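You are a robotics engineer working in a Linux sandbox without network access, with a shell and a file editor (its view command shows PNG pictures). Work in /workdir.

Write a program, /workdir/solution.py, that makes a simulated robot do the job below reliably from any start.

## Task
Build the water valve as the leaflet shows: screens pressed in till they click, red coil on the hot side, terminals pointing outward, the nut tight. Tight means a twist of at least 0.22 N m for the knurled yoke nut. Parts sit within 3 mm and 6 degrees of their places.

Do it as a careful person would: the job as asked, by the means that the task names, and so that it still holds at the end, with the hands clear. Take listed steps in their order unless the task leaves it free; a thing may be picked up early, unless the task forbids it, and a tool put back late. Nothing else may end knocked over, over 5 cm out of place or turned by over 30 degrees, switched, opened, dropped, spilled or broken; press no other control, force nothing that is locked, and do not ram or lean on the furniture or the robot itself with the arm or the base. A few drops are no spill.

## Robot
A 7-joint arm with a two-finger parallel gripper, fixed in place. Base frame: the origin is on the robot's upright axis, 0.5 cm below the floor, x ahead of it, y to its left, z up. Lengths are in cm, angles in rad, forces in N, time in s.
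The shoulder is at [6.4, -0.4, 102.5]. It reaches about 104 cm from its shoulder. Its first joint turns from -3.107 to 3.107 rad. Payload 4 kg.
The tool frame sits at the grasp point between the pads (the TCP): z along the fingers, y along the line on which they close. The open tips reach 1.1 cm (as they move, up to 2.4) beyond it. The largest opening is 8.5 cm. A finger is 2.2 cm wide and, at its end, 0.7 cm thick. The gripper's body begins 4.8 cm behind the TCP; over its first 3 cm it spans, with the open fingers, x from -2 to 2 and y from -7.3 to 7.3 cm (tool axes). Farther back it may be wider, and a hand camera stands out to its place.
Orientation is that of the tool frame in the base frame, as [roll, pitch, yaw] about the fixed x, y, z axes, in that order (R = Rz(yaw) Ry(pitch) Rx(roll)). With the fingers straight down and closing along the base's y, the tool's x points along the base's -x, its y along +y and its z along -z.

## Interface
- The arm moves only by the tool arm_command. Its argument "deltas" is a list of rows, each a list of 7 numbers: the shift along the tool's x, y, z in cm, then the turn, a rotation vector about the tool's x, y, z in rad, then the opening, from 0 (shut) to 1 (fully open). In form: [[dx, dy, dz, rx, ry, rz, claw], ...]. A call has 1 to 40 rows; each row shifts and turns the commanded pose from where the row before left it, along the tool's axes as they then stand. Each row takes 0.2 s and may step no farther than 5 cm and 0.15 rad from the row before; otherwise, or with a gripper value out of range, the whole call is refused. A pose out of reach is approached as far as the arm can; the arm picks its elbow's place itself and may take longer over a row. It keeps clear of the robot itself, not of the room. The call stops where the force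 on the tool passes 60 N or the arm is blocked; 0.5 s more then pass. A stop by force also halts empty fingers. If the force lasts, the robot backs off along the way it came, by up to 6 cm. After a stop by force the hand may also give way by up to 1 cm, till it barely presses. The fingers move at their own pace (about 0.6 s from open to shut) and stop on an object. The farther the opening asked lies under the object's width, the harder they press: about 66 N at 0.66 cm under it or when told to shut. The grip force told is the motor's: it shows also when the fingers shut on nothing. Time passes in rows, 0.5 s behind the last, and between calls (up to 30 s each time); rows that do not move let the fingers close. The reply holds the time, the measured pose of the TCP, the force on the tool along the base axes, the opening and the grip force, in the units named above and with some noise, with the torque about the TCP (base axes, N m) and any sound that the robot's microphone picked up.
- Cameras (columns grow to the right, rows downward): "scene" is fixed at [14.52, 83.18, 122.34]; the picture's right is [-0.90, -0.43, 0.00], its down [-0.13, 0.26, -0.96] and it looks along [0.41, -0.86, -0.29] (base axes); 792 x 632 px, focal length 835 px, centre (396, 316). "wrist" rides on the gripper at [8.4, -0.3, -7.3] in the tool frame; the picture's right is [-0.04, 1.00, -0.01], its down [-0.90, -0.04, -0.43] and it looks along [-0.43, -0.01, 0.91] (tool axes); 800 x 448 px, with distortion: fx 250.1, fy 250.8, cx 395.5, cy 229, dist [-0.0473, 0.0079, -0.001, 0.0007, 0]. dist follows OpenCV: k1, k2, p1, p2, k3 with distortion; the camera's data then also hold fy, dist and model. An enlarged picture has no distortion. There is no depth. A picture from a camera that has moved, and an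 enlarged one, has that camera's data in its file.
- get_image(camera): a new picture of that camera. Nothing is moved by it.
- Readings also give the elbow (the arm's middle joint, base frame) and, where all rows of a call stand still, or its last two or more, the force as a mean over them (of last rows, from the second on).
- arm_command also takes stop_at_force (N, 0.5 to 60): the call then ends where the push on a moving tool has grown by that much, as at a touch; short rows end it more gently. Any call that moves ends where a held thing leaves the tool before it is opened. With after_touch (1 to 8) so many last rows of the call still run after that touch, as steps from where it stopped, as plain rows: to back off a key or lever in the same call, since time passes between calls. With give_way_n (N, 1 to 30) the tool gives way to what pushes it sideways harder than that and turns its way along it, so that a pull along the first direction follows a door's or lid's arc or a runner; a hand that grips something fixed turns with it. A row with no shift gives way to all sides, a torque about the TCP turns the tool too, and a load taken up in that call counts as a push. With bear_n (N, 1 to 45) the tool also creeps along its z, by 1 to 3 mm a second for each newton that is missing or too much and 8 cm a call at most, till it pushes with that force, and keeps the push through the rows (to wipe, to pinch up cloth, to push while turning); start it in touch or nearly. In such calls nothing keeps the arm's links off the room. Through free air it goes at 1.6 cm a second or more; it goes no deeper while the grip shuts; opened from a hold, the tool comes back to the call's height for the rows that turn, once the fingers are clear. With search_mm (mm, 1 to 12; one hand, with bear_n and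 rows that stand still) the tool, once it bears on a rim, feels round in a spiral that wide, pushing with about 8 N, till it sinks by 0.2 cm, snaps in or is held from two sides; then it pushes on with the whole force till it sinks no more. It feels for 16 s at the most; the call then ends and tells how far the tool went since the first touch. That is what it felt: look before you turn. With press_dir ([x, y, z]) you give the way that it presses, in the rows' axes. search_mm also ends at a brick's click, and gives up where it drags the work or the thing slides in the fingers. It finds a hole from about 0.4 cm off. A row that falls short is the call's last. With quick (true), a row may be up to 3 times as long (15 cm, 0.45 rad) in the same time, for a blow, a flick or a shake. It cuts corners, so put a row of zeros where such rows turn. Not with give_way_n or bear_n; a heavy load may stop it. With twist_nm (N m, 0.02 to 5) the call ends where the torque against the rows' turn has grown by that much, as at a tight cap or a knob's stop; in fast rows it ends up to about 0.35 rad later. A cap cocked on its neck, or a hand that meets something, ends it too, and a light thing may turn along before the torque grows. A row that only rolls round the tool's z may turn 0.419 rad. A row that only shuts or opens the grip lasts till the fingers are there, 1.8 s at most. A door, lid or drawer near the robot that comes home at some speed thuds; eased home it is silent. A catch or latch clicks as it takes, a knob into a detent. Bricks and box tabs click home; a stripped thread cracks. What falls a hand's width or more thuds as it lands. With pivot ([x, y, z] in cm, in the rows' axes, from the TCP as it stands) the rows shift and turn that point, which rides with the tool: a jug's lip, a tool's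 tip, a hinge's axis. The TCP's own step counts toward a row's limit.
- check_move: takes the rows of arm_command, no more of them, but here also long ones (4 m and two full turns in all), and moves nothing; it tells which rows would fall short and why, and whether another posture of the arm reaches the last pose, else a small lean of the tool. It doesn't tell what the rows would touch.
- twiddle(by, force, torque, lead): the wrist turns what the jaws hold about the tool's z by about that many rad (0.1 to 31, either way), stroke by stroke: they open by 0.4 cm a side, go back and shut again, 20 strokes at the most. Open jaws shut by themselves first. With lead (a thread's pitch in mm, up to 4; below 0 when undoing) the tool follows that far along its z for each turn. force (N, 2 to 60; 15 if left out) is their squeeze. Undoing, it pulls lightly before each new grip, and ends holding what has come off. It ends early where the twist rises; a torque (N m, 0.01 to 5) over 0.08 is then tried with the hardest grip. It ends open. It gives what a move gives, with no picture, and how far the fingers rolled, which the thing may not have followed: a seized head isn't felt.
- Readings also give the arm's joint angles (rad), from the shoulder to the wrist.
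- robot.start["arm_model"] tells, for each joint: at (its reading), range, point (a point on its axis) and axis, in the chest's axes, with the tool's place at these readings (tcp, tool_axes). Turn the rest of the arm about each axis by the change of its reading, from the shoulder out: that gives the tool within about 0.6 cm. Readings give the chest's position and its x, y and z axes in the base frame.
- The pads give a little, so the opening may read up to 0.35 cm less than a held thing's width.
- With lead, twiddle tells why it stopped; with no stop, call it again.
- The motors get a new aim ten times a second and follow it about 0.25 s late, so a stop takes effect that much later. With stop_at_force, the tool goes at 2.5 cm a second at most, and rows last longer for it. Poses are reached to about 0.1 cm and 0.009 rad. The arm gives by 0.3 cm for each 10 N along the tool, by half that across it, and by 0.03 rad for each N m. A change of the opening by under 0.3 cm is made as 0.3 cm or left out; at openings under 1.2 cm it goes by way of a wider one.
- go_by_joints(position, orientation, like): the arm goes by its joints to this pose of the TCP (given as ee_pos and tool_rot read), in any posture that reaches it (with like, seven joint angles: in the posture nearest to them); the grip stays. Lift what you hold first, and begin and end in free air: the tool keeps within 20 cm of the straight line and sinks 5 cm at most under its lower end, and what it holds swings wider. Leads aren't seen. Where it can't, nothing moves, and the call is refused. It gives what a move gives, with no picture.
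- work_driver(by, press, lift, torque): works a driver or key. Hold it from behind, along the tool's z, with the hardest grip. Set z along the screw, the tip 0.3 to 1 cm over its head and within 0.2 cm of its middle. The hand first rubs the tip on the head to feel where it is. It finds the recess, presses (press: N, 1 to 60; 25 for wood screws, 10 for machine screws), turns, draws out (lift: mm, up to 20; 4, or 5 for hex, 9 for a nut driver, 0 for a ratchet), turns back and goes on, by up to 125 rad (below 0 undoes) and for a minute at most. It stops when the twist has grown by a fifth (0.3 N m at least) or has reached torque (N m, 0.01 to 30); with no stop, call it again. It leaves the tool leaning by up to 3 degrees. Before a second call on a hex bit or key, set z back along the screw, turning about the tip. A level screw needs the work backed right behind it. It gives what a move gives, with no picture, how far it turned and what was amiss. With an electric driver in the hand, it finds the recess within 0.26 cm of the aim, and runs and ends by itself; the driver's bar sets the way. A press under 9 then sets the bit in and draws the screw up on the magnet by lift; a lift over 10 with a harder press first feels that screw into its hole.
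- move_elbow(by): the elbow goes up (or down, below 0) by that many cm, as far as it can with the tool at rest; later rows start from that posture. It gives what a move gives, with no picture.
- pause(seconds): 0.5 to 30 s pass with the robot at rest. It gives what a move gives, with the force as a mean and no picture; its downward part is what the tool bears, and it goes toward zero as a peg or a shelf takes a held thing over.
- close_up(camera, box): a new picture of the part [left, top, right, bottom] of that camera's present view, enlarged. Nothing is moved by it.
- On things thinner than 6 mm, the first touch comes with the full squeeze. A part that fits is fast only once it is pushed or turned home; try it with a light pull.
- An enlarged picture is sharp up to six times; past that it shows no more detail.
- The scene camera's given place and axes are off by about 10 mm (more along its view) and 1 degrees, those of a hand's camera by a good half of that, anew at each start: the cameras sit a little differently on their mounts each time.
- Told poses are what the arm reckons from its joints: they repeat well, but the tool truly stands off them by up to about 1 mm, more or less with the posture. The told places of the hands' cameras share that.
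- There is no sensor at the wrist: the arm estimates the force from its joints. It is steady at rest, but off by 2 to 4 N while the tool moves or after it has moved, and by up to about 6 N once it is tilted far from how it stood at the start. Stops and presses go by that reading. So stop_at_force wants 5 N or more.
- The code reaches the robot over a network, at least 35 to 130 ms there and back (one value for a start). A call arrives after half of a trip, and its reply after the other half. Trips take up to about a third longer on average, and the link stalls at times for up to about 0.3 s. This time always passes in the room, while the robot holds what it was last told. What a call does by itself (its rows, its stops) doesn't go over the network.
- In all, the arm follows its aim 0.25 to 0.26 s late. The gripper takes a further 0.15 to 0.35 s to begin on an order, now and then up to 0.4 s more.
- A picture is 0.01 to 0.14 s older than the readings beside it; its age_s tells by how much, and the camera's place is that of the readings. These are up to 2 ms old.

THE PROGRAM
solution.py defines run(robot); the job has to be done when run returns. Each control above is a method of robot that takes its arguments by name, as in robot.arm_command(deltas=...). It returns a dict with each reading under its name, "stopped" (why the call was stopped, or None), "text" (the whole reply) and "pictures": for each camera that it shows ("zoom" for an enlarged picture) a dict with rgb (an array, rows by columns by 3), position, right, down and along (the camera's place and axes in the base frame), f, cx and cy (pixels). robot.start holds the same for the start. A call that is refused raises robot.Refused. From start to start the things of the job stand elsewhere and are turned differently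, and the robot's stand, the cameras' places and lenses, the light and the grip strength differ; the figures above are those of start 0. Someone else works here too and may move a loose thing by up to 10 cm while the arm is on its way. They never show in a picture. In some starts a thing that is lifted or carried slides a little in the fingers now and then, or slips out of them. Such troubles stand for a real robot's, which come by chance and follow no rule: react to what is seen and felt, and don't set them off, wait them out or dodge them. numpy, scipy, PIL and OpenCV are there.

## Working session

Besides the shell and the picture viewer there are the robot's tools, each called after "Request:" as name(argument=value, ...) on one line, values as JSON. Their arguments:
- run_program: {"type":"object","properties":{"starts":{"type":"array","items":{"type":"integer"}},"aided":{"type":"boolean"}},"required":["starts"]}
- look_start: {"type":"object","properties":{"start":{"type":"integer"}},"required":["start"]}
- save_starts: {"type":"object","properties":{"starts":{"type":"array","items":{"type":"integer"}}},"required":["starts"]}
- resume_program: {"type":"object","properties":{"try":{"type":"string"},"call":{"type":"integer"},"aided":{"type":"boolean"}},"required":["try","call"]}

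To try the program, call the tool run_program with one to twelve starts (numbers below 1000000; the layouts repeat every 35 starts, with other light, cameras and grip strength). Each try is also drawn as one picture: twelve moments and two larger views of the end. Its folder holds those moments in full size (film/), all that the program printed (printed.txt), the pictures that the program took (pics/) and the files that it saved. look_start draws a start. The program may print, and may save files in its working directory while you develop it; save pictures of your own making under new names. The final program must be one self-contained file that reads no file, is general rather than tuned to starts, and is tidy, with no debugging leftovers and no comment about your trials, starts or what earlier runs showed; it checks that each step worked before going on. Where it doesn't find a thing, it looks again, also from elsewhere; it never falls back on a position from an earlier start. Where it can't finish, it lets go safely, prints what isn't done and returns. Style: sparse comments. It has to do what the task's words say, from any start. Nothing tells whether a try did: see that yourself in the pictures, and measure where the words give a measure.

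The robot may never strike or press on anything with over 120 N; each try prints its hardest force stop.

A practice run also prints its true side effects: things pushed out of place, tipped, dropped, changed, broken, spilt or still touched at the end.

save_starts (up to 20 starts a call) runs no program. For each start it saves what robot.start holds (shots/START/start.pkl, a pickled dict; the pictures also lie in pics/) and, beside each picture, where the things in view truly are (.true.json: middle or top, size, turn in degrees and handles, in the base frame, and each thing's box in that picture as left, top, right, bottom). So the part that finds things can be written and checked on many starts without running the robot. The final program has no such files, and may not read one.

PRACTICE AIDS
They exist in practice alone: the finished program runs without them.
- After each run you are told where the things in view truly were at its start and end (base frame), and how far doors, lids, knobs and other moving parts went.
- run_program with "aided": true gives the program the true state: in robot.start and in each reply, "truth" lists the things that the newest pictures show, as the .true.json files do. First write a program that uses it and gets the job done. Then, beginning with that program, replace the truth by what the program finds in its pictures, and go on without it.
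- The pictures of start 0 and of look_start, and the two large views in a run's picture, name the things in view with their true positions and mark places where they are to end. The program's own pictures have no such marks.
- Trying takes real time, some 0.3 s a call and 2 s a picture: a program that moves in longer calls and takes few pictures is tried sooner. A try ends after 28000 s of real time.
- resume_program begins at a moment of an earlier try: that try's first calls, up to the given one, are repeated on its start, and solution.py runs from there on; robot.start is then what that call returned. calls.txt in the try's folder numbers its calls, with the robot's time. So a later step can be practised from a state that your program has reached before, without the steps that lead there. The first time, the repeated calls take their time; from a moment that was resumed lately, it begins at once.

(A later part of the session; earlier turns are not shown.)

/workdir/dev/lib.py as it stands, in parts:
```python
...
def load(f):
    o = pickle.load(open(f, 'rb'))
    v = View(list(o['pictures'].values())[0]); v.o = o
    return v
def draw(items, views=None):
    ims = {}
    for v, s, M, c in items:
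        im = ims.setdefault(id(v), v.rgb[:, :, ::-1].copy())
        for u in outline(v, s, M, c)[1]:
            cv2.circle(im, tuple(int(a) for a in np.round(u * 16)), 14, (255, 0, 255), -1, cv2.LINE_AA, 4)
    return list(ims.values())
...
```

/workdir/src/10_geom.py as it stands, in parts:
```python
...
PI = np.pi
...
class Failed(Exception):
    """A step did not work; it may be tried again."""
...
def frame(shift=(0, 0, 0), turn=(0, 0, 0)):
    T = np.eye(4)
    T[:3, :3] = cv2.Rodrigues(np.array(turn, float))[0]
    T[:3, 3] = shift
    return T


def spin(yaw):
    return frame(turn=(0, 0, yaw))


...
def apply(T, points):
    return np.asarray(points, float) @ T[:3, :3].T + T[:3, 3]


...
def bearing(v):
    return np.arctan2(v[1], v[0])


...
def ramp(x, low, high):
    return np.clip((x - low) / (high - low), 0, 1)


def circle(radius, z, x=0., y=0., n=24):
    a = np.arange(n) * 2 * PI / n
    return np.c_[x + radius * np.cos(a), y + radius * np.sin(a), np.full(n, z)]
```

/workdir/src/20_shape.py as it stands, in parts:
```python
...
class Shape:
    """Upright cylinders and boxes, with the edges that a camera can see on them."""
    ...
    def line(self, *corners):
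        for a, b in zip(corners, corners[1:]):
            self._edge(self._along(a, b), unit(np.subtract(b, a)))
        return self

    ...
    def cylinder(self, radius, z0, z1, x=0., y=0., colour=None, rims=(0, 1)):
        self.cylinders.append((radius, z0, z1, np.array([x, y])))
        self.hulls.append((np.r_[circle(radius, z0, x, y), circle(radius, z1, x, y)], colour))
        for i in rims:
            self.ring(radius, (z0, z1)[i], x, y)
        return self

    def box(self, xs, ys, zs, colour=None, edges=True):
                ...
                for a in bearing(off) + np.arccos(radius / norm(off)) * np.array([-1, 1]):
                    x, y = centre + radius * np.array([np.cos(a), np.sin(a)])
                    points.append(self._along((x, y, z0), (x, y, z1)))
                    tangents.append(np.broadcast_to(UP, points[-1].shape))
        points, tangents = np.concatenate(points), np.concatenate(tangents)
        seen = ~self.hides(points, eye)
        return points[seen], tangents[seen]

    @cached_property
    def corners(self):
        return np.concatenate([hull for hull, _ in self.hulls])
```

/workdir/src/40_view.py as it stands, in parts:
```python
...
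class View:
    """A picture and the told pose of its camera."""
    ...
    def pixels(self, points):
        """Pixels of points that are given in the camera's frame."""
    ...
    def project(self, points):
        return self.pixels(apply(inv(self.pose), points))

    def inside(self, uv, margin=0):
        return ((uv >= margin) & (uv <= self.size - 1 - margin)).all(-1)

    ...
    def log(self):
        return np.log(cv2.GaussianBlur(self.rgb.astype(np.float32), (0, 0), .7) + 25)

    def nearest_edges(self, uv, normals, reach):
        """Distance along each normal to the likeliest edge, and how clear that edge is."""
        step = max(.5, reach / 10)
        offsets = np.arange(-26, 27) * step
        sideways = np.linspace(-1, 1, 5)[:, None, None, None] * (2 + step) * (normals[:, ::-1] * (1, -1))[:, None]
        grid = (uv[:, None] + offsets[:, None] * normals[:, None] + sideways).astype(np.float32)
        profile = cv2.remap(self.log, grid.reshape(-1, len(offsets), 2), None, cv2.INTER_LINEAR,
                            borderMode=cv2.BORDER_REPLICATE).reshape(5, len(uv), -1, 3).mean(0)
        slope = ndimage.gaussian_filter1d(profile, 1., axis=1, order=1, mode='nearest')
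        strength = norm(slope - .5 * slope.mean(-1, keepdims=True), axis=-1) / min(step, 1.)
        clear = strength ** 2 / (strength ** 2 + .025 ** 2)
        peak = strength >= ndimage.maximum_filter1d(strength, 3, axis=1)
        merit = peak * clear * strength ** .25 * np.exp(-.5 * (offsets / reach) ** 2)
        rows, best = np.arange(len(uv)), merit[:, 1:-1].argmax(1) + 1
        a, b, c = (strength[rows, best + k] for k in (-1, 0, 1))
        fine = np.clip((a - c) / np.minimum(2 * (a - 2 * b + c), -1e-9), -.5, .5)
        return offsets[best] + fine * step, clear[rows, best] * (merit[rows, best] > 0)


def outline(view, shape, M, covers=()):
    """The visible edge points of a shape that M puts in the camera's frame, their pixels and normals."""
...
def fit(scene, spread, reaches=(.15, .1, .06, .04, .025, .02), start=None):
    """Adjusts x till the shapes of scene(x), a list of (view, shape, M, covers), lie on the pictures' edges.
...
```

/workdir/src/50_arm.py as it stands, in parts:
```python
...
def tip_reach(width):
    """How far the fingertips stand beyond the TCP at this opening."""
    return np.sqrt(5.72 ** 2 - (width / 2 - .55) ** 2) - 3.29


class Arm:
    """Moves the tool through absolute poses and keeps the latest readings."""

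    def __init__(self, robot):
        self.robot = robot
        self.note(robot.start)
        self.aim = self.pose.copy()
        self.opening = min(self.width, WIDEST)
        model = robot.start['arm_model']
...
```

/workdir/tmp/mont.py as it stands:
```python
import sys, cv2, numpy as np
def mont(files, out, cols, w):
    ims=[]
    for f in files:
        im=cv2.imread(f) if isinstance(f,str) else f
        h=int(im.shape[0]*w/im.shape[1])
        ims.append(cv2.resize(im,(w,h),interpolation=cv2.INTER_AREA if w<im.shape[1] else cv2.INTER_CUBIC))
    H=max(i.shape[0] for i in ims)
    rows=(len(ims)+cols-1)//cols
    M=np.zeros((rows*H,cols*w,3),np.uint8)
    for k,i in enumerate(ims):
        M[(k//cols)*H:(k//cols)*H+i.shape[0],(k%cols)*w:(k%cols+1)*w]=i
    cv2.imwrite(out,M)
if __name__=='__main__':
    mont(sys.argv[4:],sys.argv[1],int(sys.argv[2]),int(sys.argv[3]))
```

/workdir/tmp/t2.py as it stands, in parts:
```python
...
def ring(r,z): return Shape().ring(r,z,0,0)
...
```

```bash
cd /workdir
cat >> dev/lib.py <<'E'
def truth(s):
    T = {}
    for c in ('scene', 'wrist'):
        for t in json.load(open(f'/workdir/shots/{s}/pics/000_{c}.true.json'))['things']: T[(t['name'], tuple(t['centre']))] = t
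    return list(T.values())
def table_z(s): return float(np.median([t['foot_top_z'][0] for t in truth(s)]))
E
cat > tmp/t3.py <<'E'
exec(open('/workdir/dev/lib.py').read())
out=[]
for s in (8,13,16,29):
    v=load(f'runs/007_start{s}/000_survey.pkl')
    L=np.log(cv2.GaussianBlur(v.rgb.astype(np.float32),(0,0),.6)+8)
    c=np.stack([L[...,1]-L[...,0],L[...,2]-L[...,1]],-1)
    hsv=cv2.cvtColor(v.rgb,cv2.COLOR_RGB2HSV); m=(hsv[...,0]>62)&(hsv[...,0]<108)&(hsv[...,1]>55)
    t=np.median(c[m],0); 
    g=v.rgb[...,1][m]; print(s,t,[ (int(np.percentile(g,p)),np.median(c[m][abs(g-np.percentile(g,p))<4],0)) for p in (2,8,50,95)])
    al=c@t/(t@t); pe=c@(t[::-1]*(-1,1))/(t@t)
    vis=np.stack([ramp(pe,0,.6),ramp(-pe,0,.6),ramp(1-al,0,.8)],-1)*255
    out+=[v.rgb[:,:,::-1],vis.astype(np.uint8)]
mont(out,'tmp/m.jpg',2,800)
E
python3 tmp/t3.py
```

```text
8 [ 0.434 -0.02 ] [(61, array([0.389, 0.03 ], dtype=float32)), (73, array([0.432, 0.024], dtype=float32)), (166, array([ 0.441, -0.026], dtype=float32)), (177, array([ 0.382, -0.017], dtype=float32))]
13 [0.545 0.158] [(51, array([0.436, 0.181], dtype=float32)), (65, array([0.528, 0.242], dtype=float32)), (157, array([0.555, 0.155], dtype=float32)), (167, array([0.539, 0.158], dtype=float32))]
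16 [0.301 0.056] [(60, array([0.256, 0.069], dtype=float32)), (95, array([0.298, 0.099], dtype=float32)), (140, array([0.303, 0.055], dtype=float32)), (152, array([0.287, 0.053], dtype=float32))]
29 [0.339 0.028] [(65, array([0.382, 0.161], dtype=float32)), (100, array([0.39 , 0.043], dtype=float32)), (186, array([0.345, 0.033], dtype=float32)), (197, array([0.29 , 0.019], dtype=float32))]
```

View /workdir/tmp/m.jpg

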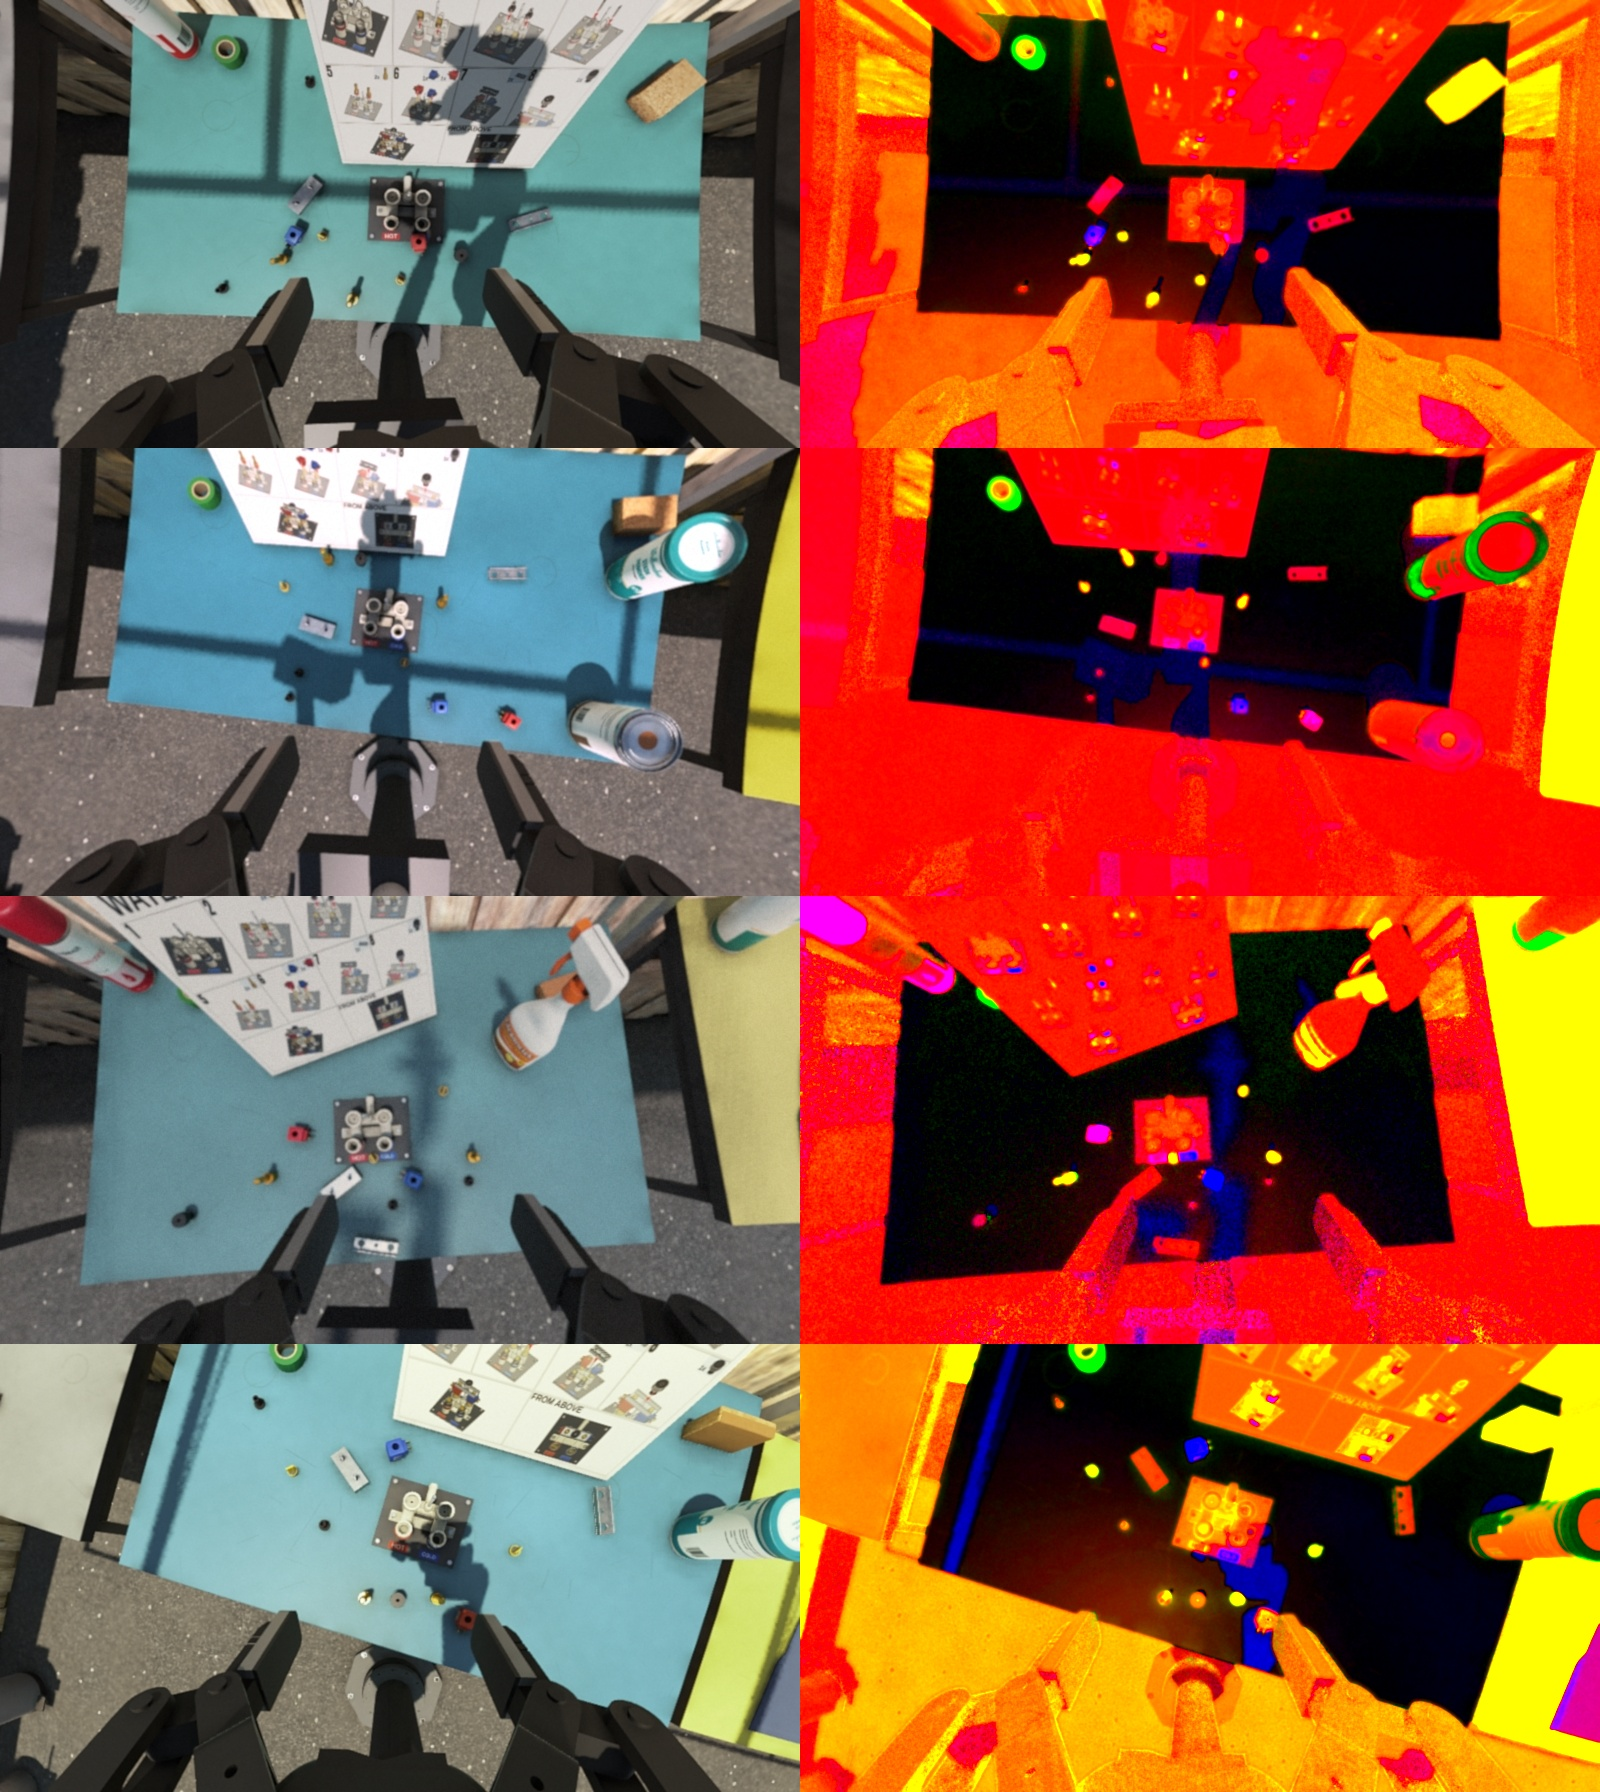

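```bash
cd /workdir
cat > src/30_parts.py <<'E'

# ---------------------------------------------------------------- the kit, at a scale of one

SIDE, INLET_X = 3.0, -5.2
PLATE_TOP, BOWL_FLOOR, BOWL_RIM, INLET_RIM, STUD_TOP = .4, 3.0, 3.7, 5.0, 8.75


def valve_shape():
    shape = Shape(step=.15)
    shape.box((-9., 4.6), (-8, 8), (0, PLATE_TOP), edges=False).box((-3.8, -1.6), (-6, 6), (.4, .8), edges=False)
    shape.box((-1, 1), (-3, 3), (.4, 2.4), edges=False).box((0, 4.8), (-.8, .8), (.8, 2.4), edges=False)
    shape.cylinder(.3, 4.2, STUD_TOP, rims=())
    for y in (-SIDE, SIDE):
        shape.box((INLET_X, 0), (y - 1, y + 1), (.4, 2.4), edges=False)
        shape.cylinder(1.56, .4, BOWL_RIM, 0, y, rims=(1,)).ring(1.15, BOWL_RIM, 0, y)
        shape.cylinder(1.35, .4, INLET_RIM, INLET_X, y, rims=(1,)).ring(1.03, INLET_RIM, INLET_X, y)
        shape.cylinder(1.6, 2.85, 3.25, INLET_X, y)
        shape.line(*[(-7.9 + .7 * a, y + 1.8 * b, .42) for a, b in ((1, 1), (1, -1), (-1, -1), (-1, 1), (1, 1))])
    shape.step = .5
    return shape.line(*[(x, y, PLATE_TOP) for x, y in ((-9., -8), (4.6, -8), (4.6, 8), (-9., 8), (-9., -8))])


def coil_shape(colour):
    shape = Shape().box((-1.4, 1.8), (-1.4, 1.4), (0, 2.6), colour).box((1.8, 2.3), (-.9, .9), (.7, 1.9), colour)
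    for y in (-.55, .55):
        shape.box((2.3, 3.1), (y - .04, y + .04), (1., 1.6), 'yellow')
    return shape.ring(.66, 2.6).ring(.66, 0)


def yoke_shape():
    shape = Shape().box((-4.4, 4.4), (-1.3, 1.3), (0, .2), 'grey')
    shape.box((-4.4, 4.4), (-1.3, -1.14), (.2, 1.1), 'grey').box((-4.4, 4.4), (1.14, 1.3), (.2, 1.1), 'grey')
    for radius, x in ((.7, -SIDE), (.38, 0), (.7, SIDE)):
        shape.ring(radius, .2, x).ring(radius, 0, x)
    return shape


def rack_shape():
    shape = Shape().box((-4, 4), (-1.6, 1.6), (0, 1.4), 'grey')
    return shape.ring(.39, 1.4, -2.2).ring(.39, 1.4, 2.2)


SHAPES = {
    'screen': Shape().cylinder(.99, 0, .45, colour='yellow').ring(.8, .45)
                     .box((-.75, .75), (-.15, .15), (.45, 2.), 'yellow'),
    'diaphragm': Shape().cylinder(1.1, 0, .3, colour='grey').cylinder(.6, .3, 1.7, colour='grey', rims=(1,))
                        .ring(.39, 1.7),
    'plunger': Shape(step=.08).cylinder(.33, 0, 2.8, colour='grey'),
    'guide': Shape().cylinder(1.1, 0, 2., colour='yellow').cylinder(.6, 2., 5.4, colour='yellow').ring(.4, 5.5),
    'red coil': coil_shape('red'), 'blue coil': coil_shape('blue'), 'yoke': yoke_shape(), 'rack': rack_shape(),
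    'nut': Shape().cylinder(.8, 0, 1.3, colour='grey').cylinder(1.4, 1.3, 2.5, colour='grey').ring(.33, 2.5).ring(.33, 0),
}
VALVE = valve_shape()


def finger_shape(width):
    """The two pads, in the tool's frame."""
    shape, tip = Shape(), tip_reach(width)
    for side in (-1, 1):
        inner, outer = side * width / 2, side * (width / 2 + .75)
        shape.line((1.1, outer, tip - 1.6), (1.1, outer, tip - .5)).line((-1.1, inner, tip - 3.3), (-1.1, inner, tip - .5))
        shape.line((1., inner, tip - .1), (1., outer, tip - .1)).line((-.6, inner, tip), (.6, inner, tip))
    return shape

E
cat > tmp/t4.py <<'E'
exec(open('/workdir/dev/lib.py').read())
fix=frame([0.054,-0.25,-0.147],[0.0145,-0.013,-0.009])
F=sorted(glob.glob('runs/005_start3/*.pkl'))[::2]
T3=truth(3); S=np.diag([1.08,1.08,1.055,1]); out=[]
for f,(k,n) in zip(F,[('diaphragm','diaphragm'),('guide','plunger guide'),('blue coil','blue coil'),('yoke','coil yoke'),('screen','inlet screen'),('nut','knurled yoke nut'),('rack','plunger rack')]):
    v=load(f); v.pose=v.told@fix; t=[t for t in T3 if t['name']==n][0]
    sc=lambda x:[(v,SHAPES[k],inv(v.pose)@frame(np.array([*t['centre'][:2],81.43])+x[:3],(0,0,np.radians(t['yaw'])+x[3]))@S@frame((-.85*('coil' in k),0,0)),[])]
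    x,sh=fit(sc,[.2,.2,0,.05]); print(k,x,sh)
    im=cv2.resize((255*(v.rgb[:,:,::-1]/255.)**.6).astype(np.uint8),None,fx=2,fy=2,interpolation=cv2.INTER_CUBIC)
    U=outline(*sc(x)[0])[1]*2+.5
    for u in U: cv2.circle(im,tuple(int(a) for a in np.round(u*16)),16,(255,0,255),-1,cv2.LINE_AA,4)
    c=(U.min(0)+U.max(0))/2; h=int(np.ptp(U,axis=0).max()*1.1)
    out.append(cv2.getRectSubPix(im,(h,h),tuple(c))[::-1,::-1])
V=[load(f) for f in sorted(glob.glob('runs/006_start3/*.pkl'))][:3]
st=pickle.load(open('shots/3/start.pkl','rb')); mount=inv(frame(st['ee_pos'],Rotation.from_euler('xyz',st['tool_rot']).as_rotvec()))@View(st['pictures']['wrist']).told
im=draw([(V[1],finger_shape(4.28),inv(mount@fix),[])])[0]
out.append(np.hstack([im[100:420,80:240],im[100:420,580:740]]))
mont(out,'tmp/m.jpg',4,480)
E
python3 tmp/t4.py
```

```text
diaphragm [ 0.01 -0.04  0.    0.  ] [0.728]
guide [-0.198  0.041  0.     0.   ] [0.657]
blue coil [ 0.159  0.054  0.    -0.006] [0.565]
yoke [0.013 0.067 0.    0.008] [0.716]
screen [ 0.167 -0.026  0.     0.032] [0.641]
nut [0.006 0.026 0.    0.   ] [0.525]
rack [-0.001  0.026  0.    -0.001] [0.794]
```

View /workdir/tmp/m.jpg

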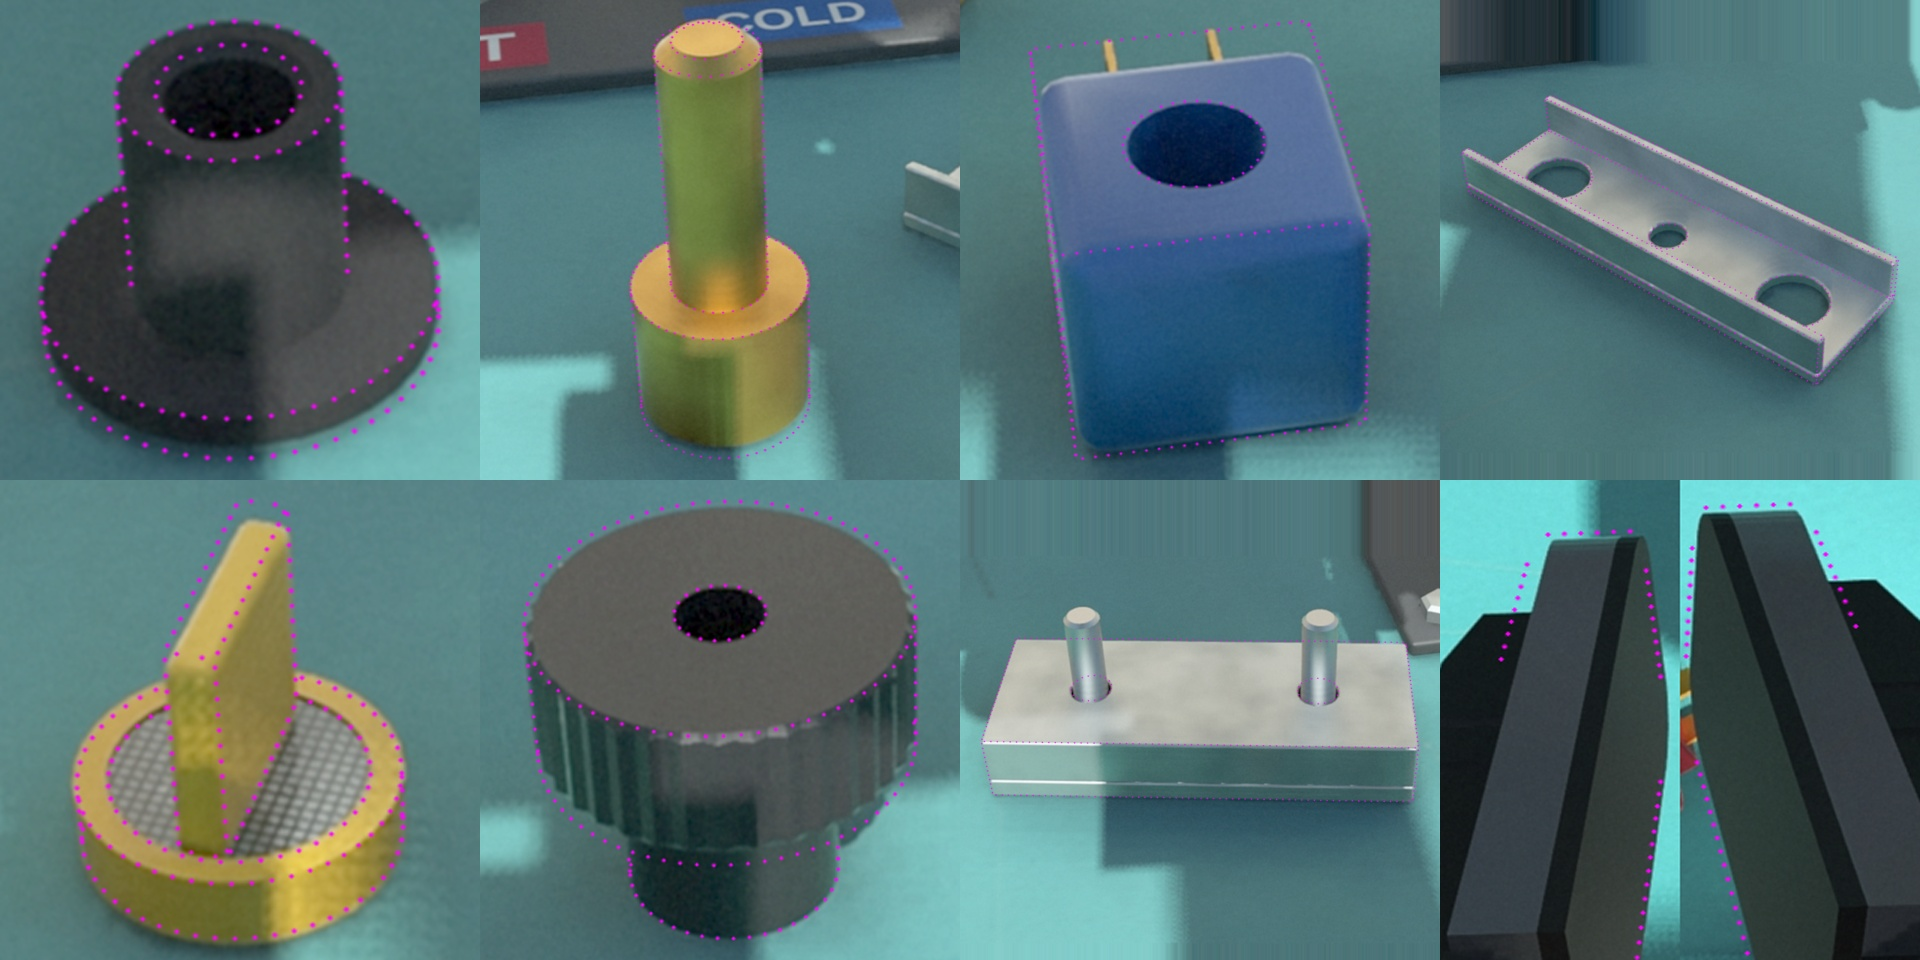

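```bash
cd /workdir; python3 - <<'E'
import re
p='src/40_view.py'; s=open(p).read()
s=s.replace('''    def nearest_edges(''','''    @cached_property
    def colours(self):
        """For each colour class a map from 0 to 1. The table is the picture's main green-blue tint."""
        soft = cv2.GaussianBlur(self.rgb.astype(np.float32), (0, 0), .6 if self.dist.any() else 1.2)
        red, green, blue = np.moveaxis(np.log(soft + 8), -1, 0)
        cool, cold, light = green - red, blue - green, soft[..., 1:].max(-1)
        likely = (cool > .16) & (cold > -.8 * cool) & (cold < .7 * cool) & (light > 40)
        if likely.mean() < .01:
            likely = cool >= np.percentile(cool, 99)
        a, b = max(np.median(cool[likely]), .2), np.median(cold[likely])
        tint, bluer = (a * cool + b * cold) / (a * a + b * b), (a * cold - b * cool) / np.hypot(a, b)
        dim = min(.62 * np.percentile(light[likely], 15), 48)
        maps = {
            'table': ramp(tint, .48, .72) * ramp(bluer, .3, .2) * ramp(bluer, -.22, -.12) * ramp(light, .8 * dim, 1.1 * dim),
            'yellow': ramp(cold - .3 * min(b, 0), -.22, -.4) * ramp(cool + .6 * cold, .1, -.05) * ramp(cool - cold, -.3, -.1),
            'red': ramp(cool, -.25, -.45) * ramp(cool - cold, -.15, -.35),
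            'blue': ramp(bluer, .19, .29) * ramp(cold, .2, .32) * ramp(cool, -.15, 0)}
        maps['grey'] = np.clip(1 - sum(maps.values()), 0, 1)
        return {name: m.astype(np.float32) for name, m in maps.items()}

    def sample(self, image, points):
        uv = self.project(points)
        u, v = np.moveaxis(np.clip(np.round(uv), 0, self.size - 1).astype(int), -1, 0)
        return image[v, u] * self.inside(uv)

    def nearest_edges(''')
open(p,'w').write(s)
p='src/20_shape.py'; s=open(p).read()
s=s.replace('''    @cached_property
    def corners''','''    def distance(self, points):
        gaps = [np.maximum(low - points, points - high) for low, high in self.boxes]
        gaps += [np.stack([norm(points[..., :2] - centre, axis=-1) - radius,
                           np.maximum(z0 - points[..., 2], points[..., 2] - z1)], -1)
                 for radius, z0, z1, centre in self.cylinders]
        return np.min([norm(np.maximum(gap, 0), axis=-1) + np.minimum(gap.max(-1), 0) for gap in gaps], 0)

    @cached_property
    def corners''')
open(p,'w').write(s)
p='src/30_parts.py'; s=open(p).read()
s=s.replace("side * (width / 2 + .75)","side * (width / 2 + .65)").replace("(1., inner, tip - .1), (1., outer, tip - .1)","(.96, inner, tip - .14), (.96, outer, tip - .14)")
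s=s.replace("box((-1.4, 1.8), (-1.4, 1.4), (0, 2.6), colour).box((1.8, 2.3)","box((-1.4, 1.4), (-1.4, 1.4), (0, 2.6), colour).box((1.4, 2.1)")
open(p,'w').write(s)
p='src/50_arm.py'; s=open(p).read()
s=s.replace('''class Arm:''','''def hand_balls(width):
    """Balls (x, y, z, radius) in the tool's frame that enclose fingers, camera and wrist."""
    half, tip = width / 2, tip_reach(width)
    side = [(x, half + .33, tip - z, .4) for x in (-.7, 0, .7) for z in (.4, 1.2)]
    side += [(0, half + .6, tip - 2.5, 1.), (0, half + .7, tip - 3.7, 1.1), (0, half + 1.5, tip - 5.3, 1.6),
             (0, 3.5 + .4 * half, -5.4, 2.), (0, 4.3 + .24 * half, -7.8, 2.), (5.5, 2.5, -17, 2.8)]
    middle = [(0, 0, -6.8, 2.), (0, 0, -11, 4.2), (0, 0, -15, 4.6), (0, 0, -20, 4.7), (0, 0, -25, 4.7),
              (0, 0, -31, 5.5), (9, 0, -8.8, 3.2), (6, 0, -12, 2.5)]
    return np.r_[side, np.multiply(side, (1, -1, 1, 1)), middle]


class Arm:''')
open(p,'w').write(s)
E
cat > src/60_room.py <<'E'

# ---------------------------------------------------------------- the table and what stands on it

def disc(diameter):
    return cv2.getStructuringElement(cv2.MORPH_ELLIPSE, (int(diameter) | 1,) * 2)


class Table:
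    """The table's height and the space over it that wide pictures have shown to be free."""
    CELL, LAYER = .4, 1.6

    def __init__(self, shoulder, z):
        self.shoulder, self.z = shoulder, z
        self.corner = shoulder[:2] + (-30, -104)
        self.cells = self.corner + self.CELL * np.stack(np.mgrid[:340, :520], -1)
        self.free = np.zeros(self.cells[::2, ::2].shape[:2] + (20,), bool)
        self.gap = None

    def level(self, z, every=1):
        cells = self.cells[::every, ::every]
        return np.dstack([cells, np.full(cells.shape[:2], z)])

    def flatten(self, views, z, colour='table', every=1):
        """Each view's map of a colour on the level z, and where it shows that level."""
        points = self.level(z, every)
        return (np.array([view.sample(view.colours[colour] * view.open, points) for view in views]),
                np.array([view.sample(view.open, points) for view in views]))

    def find_height(self, views):
        """The level on which the outlines in all views coincide."""
        borders = [cv2.GaussianBlur(cv2.morphologyEx(view.colours['table'], cv2.MORPH_GRADIENT, disc(3)), (0, 0), 1.5)
                   * view.open for view in views]

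        def agreement(z):
            maps = np.array([view.sample(border, self.level(z, 2)) for view, border in zip(views, borders)])
            return (maps.sum(0) ** 2).sum() / (maps ** 2).sum()

        for offsets in (np.arange(-12, 12.1, 1.), np.arange(-1, 1.1, .25)):
            self.z = max(self.z + offsets, key=agreement)

    def find_valve(self, views):
        """The pose of the valve's plate, its scale and which side (1 or -1 along its y) is hot."""
        bare, shown = self.flatten(views, self.z + .3)
        taken = (bare.sum(0) < .3 * shown.sum(0)).astype(np.uint8)
        count, labels = cv2.connectedComponents(cv2.morphologyEx(taken, cv2.MORPH_OPEN, disc(7 / self.CELL)))
        labelled = np.array([(x, y, .4) for x in (-8.4, -7.9, -7.4) for y in (1.6, 2.5, 3.5, 4.4)])
        marks = np.r_[labelled, circle(1.5, 3.2, INLET_X, SIDE)]
        found = []
        for i in range(1, count):
            (x, y), sides, angle = cv2.minAreaRect(self.cells[labels == i].astype(np.float32))
            if min(sides) < 10 or max(sides) > 23:
                continue
            for quarter in range(4):
                scale = np.sqrt((labels == i).sum() * self.CELL ** 2 + 10) / 14.75
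                pose = frame((x, y, self.z)) @ spin(np.radians(angle) + quarter * PI / 2) @ frame((2.2 * scale, 0, 0))
                tints = [[np.mean([view.sample(view.colours[colour], apply(pose, marks * (scale, side * scale, 1)))
                                   for view in views]) for side in (1, -1)] for colour in ('red', 'blue')]
                (red_left, red_right), (blue_left, blue_right) = tints
                lead = red_left - red_right + blue_right - blue_left
                found.append((abs(lead), pose, scale, int(np.sign(lead))))
        best = max(found, key=lambda f: f[0], default=(0,))
        if best[0] < .03:
            raise Failed('the valve body was not found')
        return best[1:]

    def carve(self, view):
        bare = cv2.morphologyEx((view.colours['table'] * view.open > .4).astype(np.uint8), cv2.MORPH_OPEN, disc(7))
        count, labels, stats, _ = cv2.connectedComponentsWithStats(bare)
        bare &= stats[labels, cv2.CC_STAT_AREA] > 1500
        room = cv2.distanceTransform(bare, cv2.DIST_L2, 3)
        for k in range(self.free.shape[2]):
            points = self.level(self.z + (k + .5) * self.LAYER, 2)
            depth = (points - view.pose[:3, 3]) @ view.pose[:3, 2]
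            self.free[..., k] |= view.sample(room, points) * depth / view.focal[0] > .45

    def map_obstacles(self, valve):
        """Grows the large things, but for the valve, up from the table through the space not seen to be free."""
        free, cell = self.free, 2 * self.CELL
        top = np.zeros(free.shape[:2], np.uint8)
        cv2.fillConvexPoly(top, cv2.convexHull(cv2.findNonZero(free[..., 0].astype(np.uint8))), 1)
        feet = cv2.erode(top, disc(3)) & ~free[..., 0] & (valve.distance(self.level(self.z, 2)) > 1.5)
        layer = cv2.morphologyEx(feet, cv2.MORPH_OPEN, disc(5.6 / cell))
        near = cv2.dilate(layer, disc(30 / cell))
        layers = []
        for k in range(free.shape[2]):
            layer = cv2.dilate(layer, disc(3 if k < 6 else 7)) & near & ~free[..., k]
            layers.append(layer)
        solid, size = np.dstack(layers) > 0, (cell, cell, self.LAYER)
        solid[0, 0, 0] = True
        self.gap = (ndimage.distance_transform_edt(~solid, size) - ndimage.distance_transform_edt(solid, size)
                    + cell * solid)

    def distance(self, points):
        """Distance to the large things and to the robot's own column."""
        index = np.c_[(points[:, :2] - self.corner) / (2 * self.CELL), (points[:, 2] - self.z) / self.LAYER - .5]
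        over = np.maximum(index[:, 2] + 1 - self.gap.shape[2], 0) * self.LAYER
        gap = ndimage.map_coordinates(self.gap, index.T, order=1, mode='nearest')
        gap = np.where(over > 0, np.hypot(np.maximum(gap, 0), over), gap)
        return np.minimum(gap, norm(points[:, :2] - self.shoulder[:2], axis=1) - 12)


class Thing:
    """A part, the rack or the valve's body at a pose; scale holds the kit's factors across and upright."""

    def __init__(self, kind, pose, scale):
        self.kind, self.pose, self.scale = kind, pose, scale
        self.shape = SHAPES[kind]
        self.stretch = np.diag([scale[0], scale[0], scale[1], 1])
        self.score = 0.

    @property
    def frame(self):
        return self.pose @ self.stretch

    @property
    def middle(self):
        return apply(self.frame, (0, 0, self.shape.corners[:, 2].max() / 2))

    def at(self, pose):
        return Thing(self.kind, pose, self.scale)

    def distance(self, points):
        return self.shape.distance(apply(inv(self.frame), points)) * self.scale[0]

E
sed -i "s/^VALVE = valve_shape()$//; s/^SHAPES = {/SHAPES = {\n    'valve': valve_shape(),/" src/30_parts.py
cat >> src/50_arm.py <<'E'

def open_sight(view, mount, width):
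    """Mask of the pixels that the hand does not cover; mount is the camera's pose in the tool's frame."""
    mask = np.ones(view.rgb.shape[:2], np.float32)
    ball = np.concatenate([circle(np.cos(a), np.sin(a), n=12) for a in np.linspace(-1.2, 1.2, 5)])
    for *centre, radius in hand_balls(width):
        if centre[0] < 4 and centre[2] > -12:
            points = apply(inv(mount), centre + (radius + 1.) * ball)
            uv = view.pixels(points[points[:, 2] > .5])
            if len(uv) > 2:
                cv2.fillConvexPoly(mask, cv2.convexHull(uv.astype(np.int32)), 0)
    return mask

E
cat > tmp/t5.py <<'E'
exec(open('/workdir/dev/lib.py').read())
import time
out=[]
for s in (0,2,4,7,8,12,13,16,20,27,29,34):
    st=pickle.load(open(f'runs/007_start{s}/start.pkl','rb')); mount=inv(frame(st['ee_pos'],Rotation.from_euler('xyz',st['tool_rot']).as_rotvec()))@View(st['pictures']['wrist']).told
    V=[load(f) for f in sorted(glob.glob(f'runs/007_start{s}/*survey.pkl'))]
    for v in V: v.open=open_sight(v,mount,8.5)
    t0=time.time(); tb=Table(np.array([6,0,102.5]),st['ee_pos'][2]-33); tb.find_height(V)
    try: pose,sc,hot=tb.find_valve(V)
    except Failed: print(s,'fail'); continue
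    yk=[t for t in truth(s) if t['name']=='coil yoke'][0]['size'][0]/8.8
    for v in V: tb.carve(v)
    tb.map_obstacles(Thing('valve',pose,(sc,1)))
    print(s,round(tb.z-table_z(s),2),pose[:2,3],round(bearing(pose[:,0]),2),round(sc/yk,3),hot,round(time.time()-t0,1))
    b,sh=tb.flatten(V,tb.z+.8); m=(255*(1-b.sum(0)/np.maximum(sh.sum(0),1))).astype(np.uint8)
    H=cv2.resize((((tb.gap<=0)*np.arange(1,21)).max(2)*12).astype(np.uint8),None,fx=2,fy=2,interpolation=0)
    im=np.where(H[...,None]>0,cv2.applyColorMap(H,cv2.COLORMAP_JET)*.7+m[...,None]*.3,m[...,None]).astype(np.uint8)
    out.append(im[::-1,::-1])
mont(out,'tmp/m.jpg',3,520)
E
python3 tmp/t5.py
```

```text
0 0.99 [63.979 -0.278] -0.1 0.979 1 2.3
2 0.93 [68.107 15.2  ] -0.0 0.853 1 2.2
4 -0.16 [74.129  8.03 ] 0.09 0.977 1 2.1
7 0.43 [52.557 22.477] 0.84 0.978 1 2.0
8 1.0 [64.498 -2.936] -0.09 1.005 -1 1.9
12 1.94 [67.129 14.8  ] -0.0 0.99 1 2.1
13 1.19 [71.884  4.4  ] -0.0 0.981 1 2.1
16 0.99 [61.302 11.313] 0.12 0.938 1 2.0
20 0.92 [63.744  4.   ] -0.0 0.975 1 1.9
27 -0.67 [63.756 10.913] 0.08 0.94 1 2.0
29 -0.17 [ 55.365 -40.76 ] -0.85 0.99 1 2.0
34 -0.62 [74.791  9.   ] 0.0 0.963 1 2.2
```

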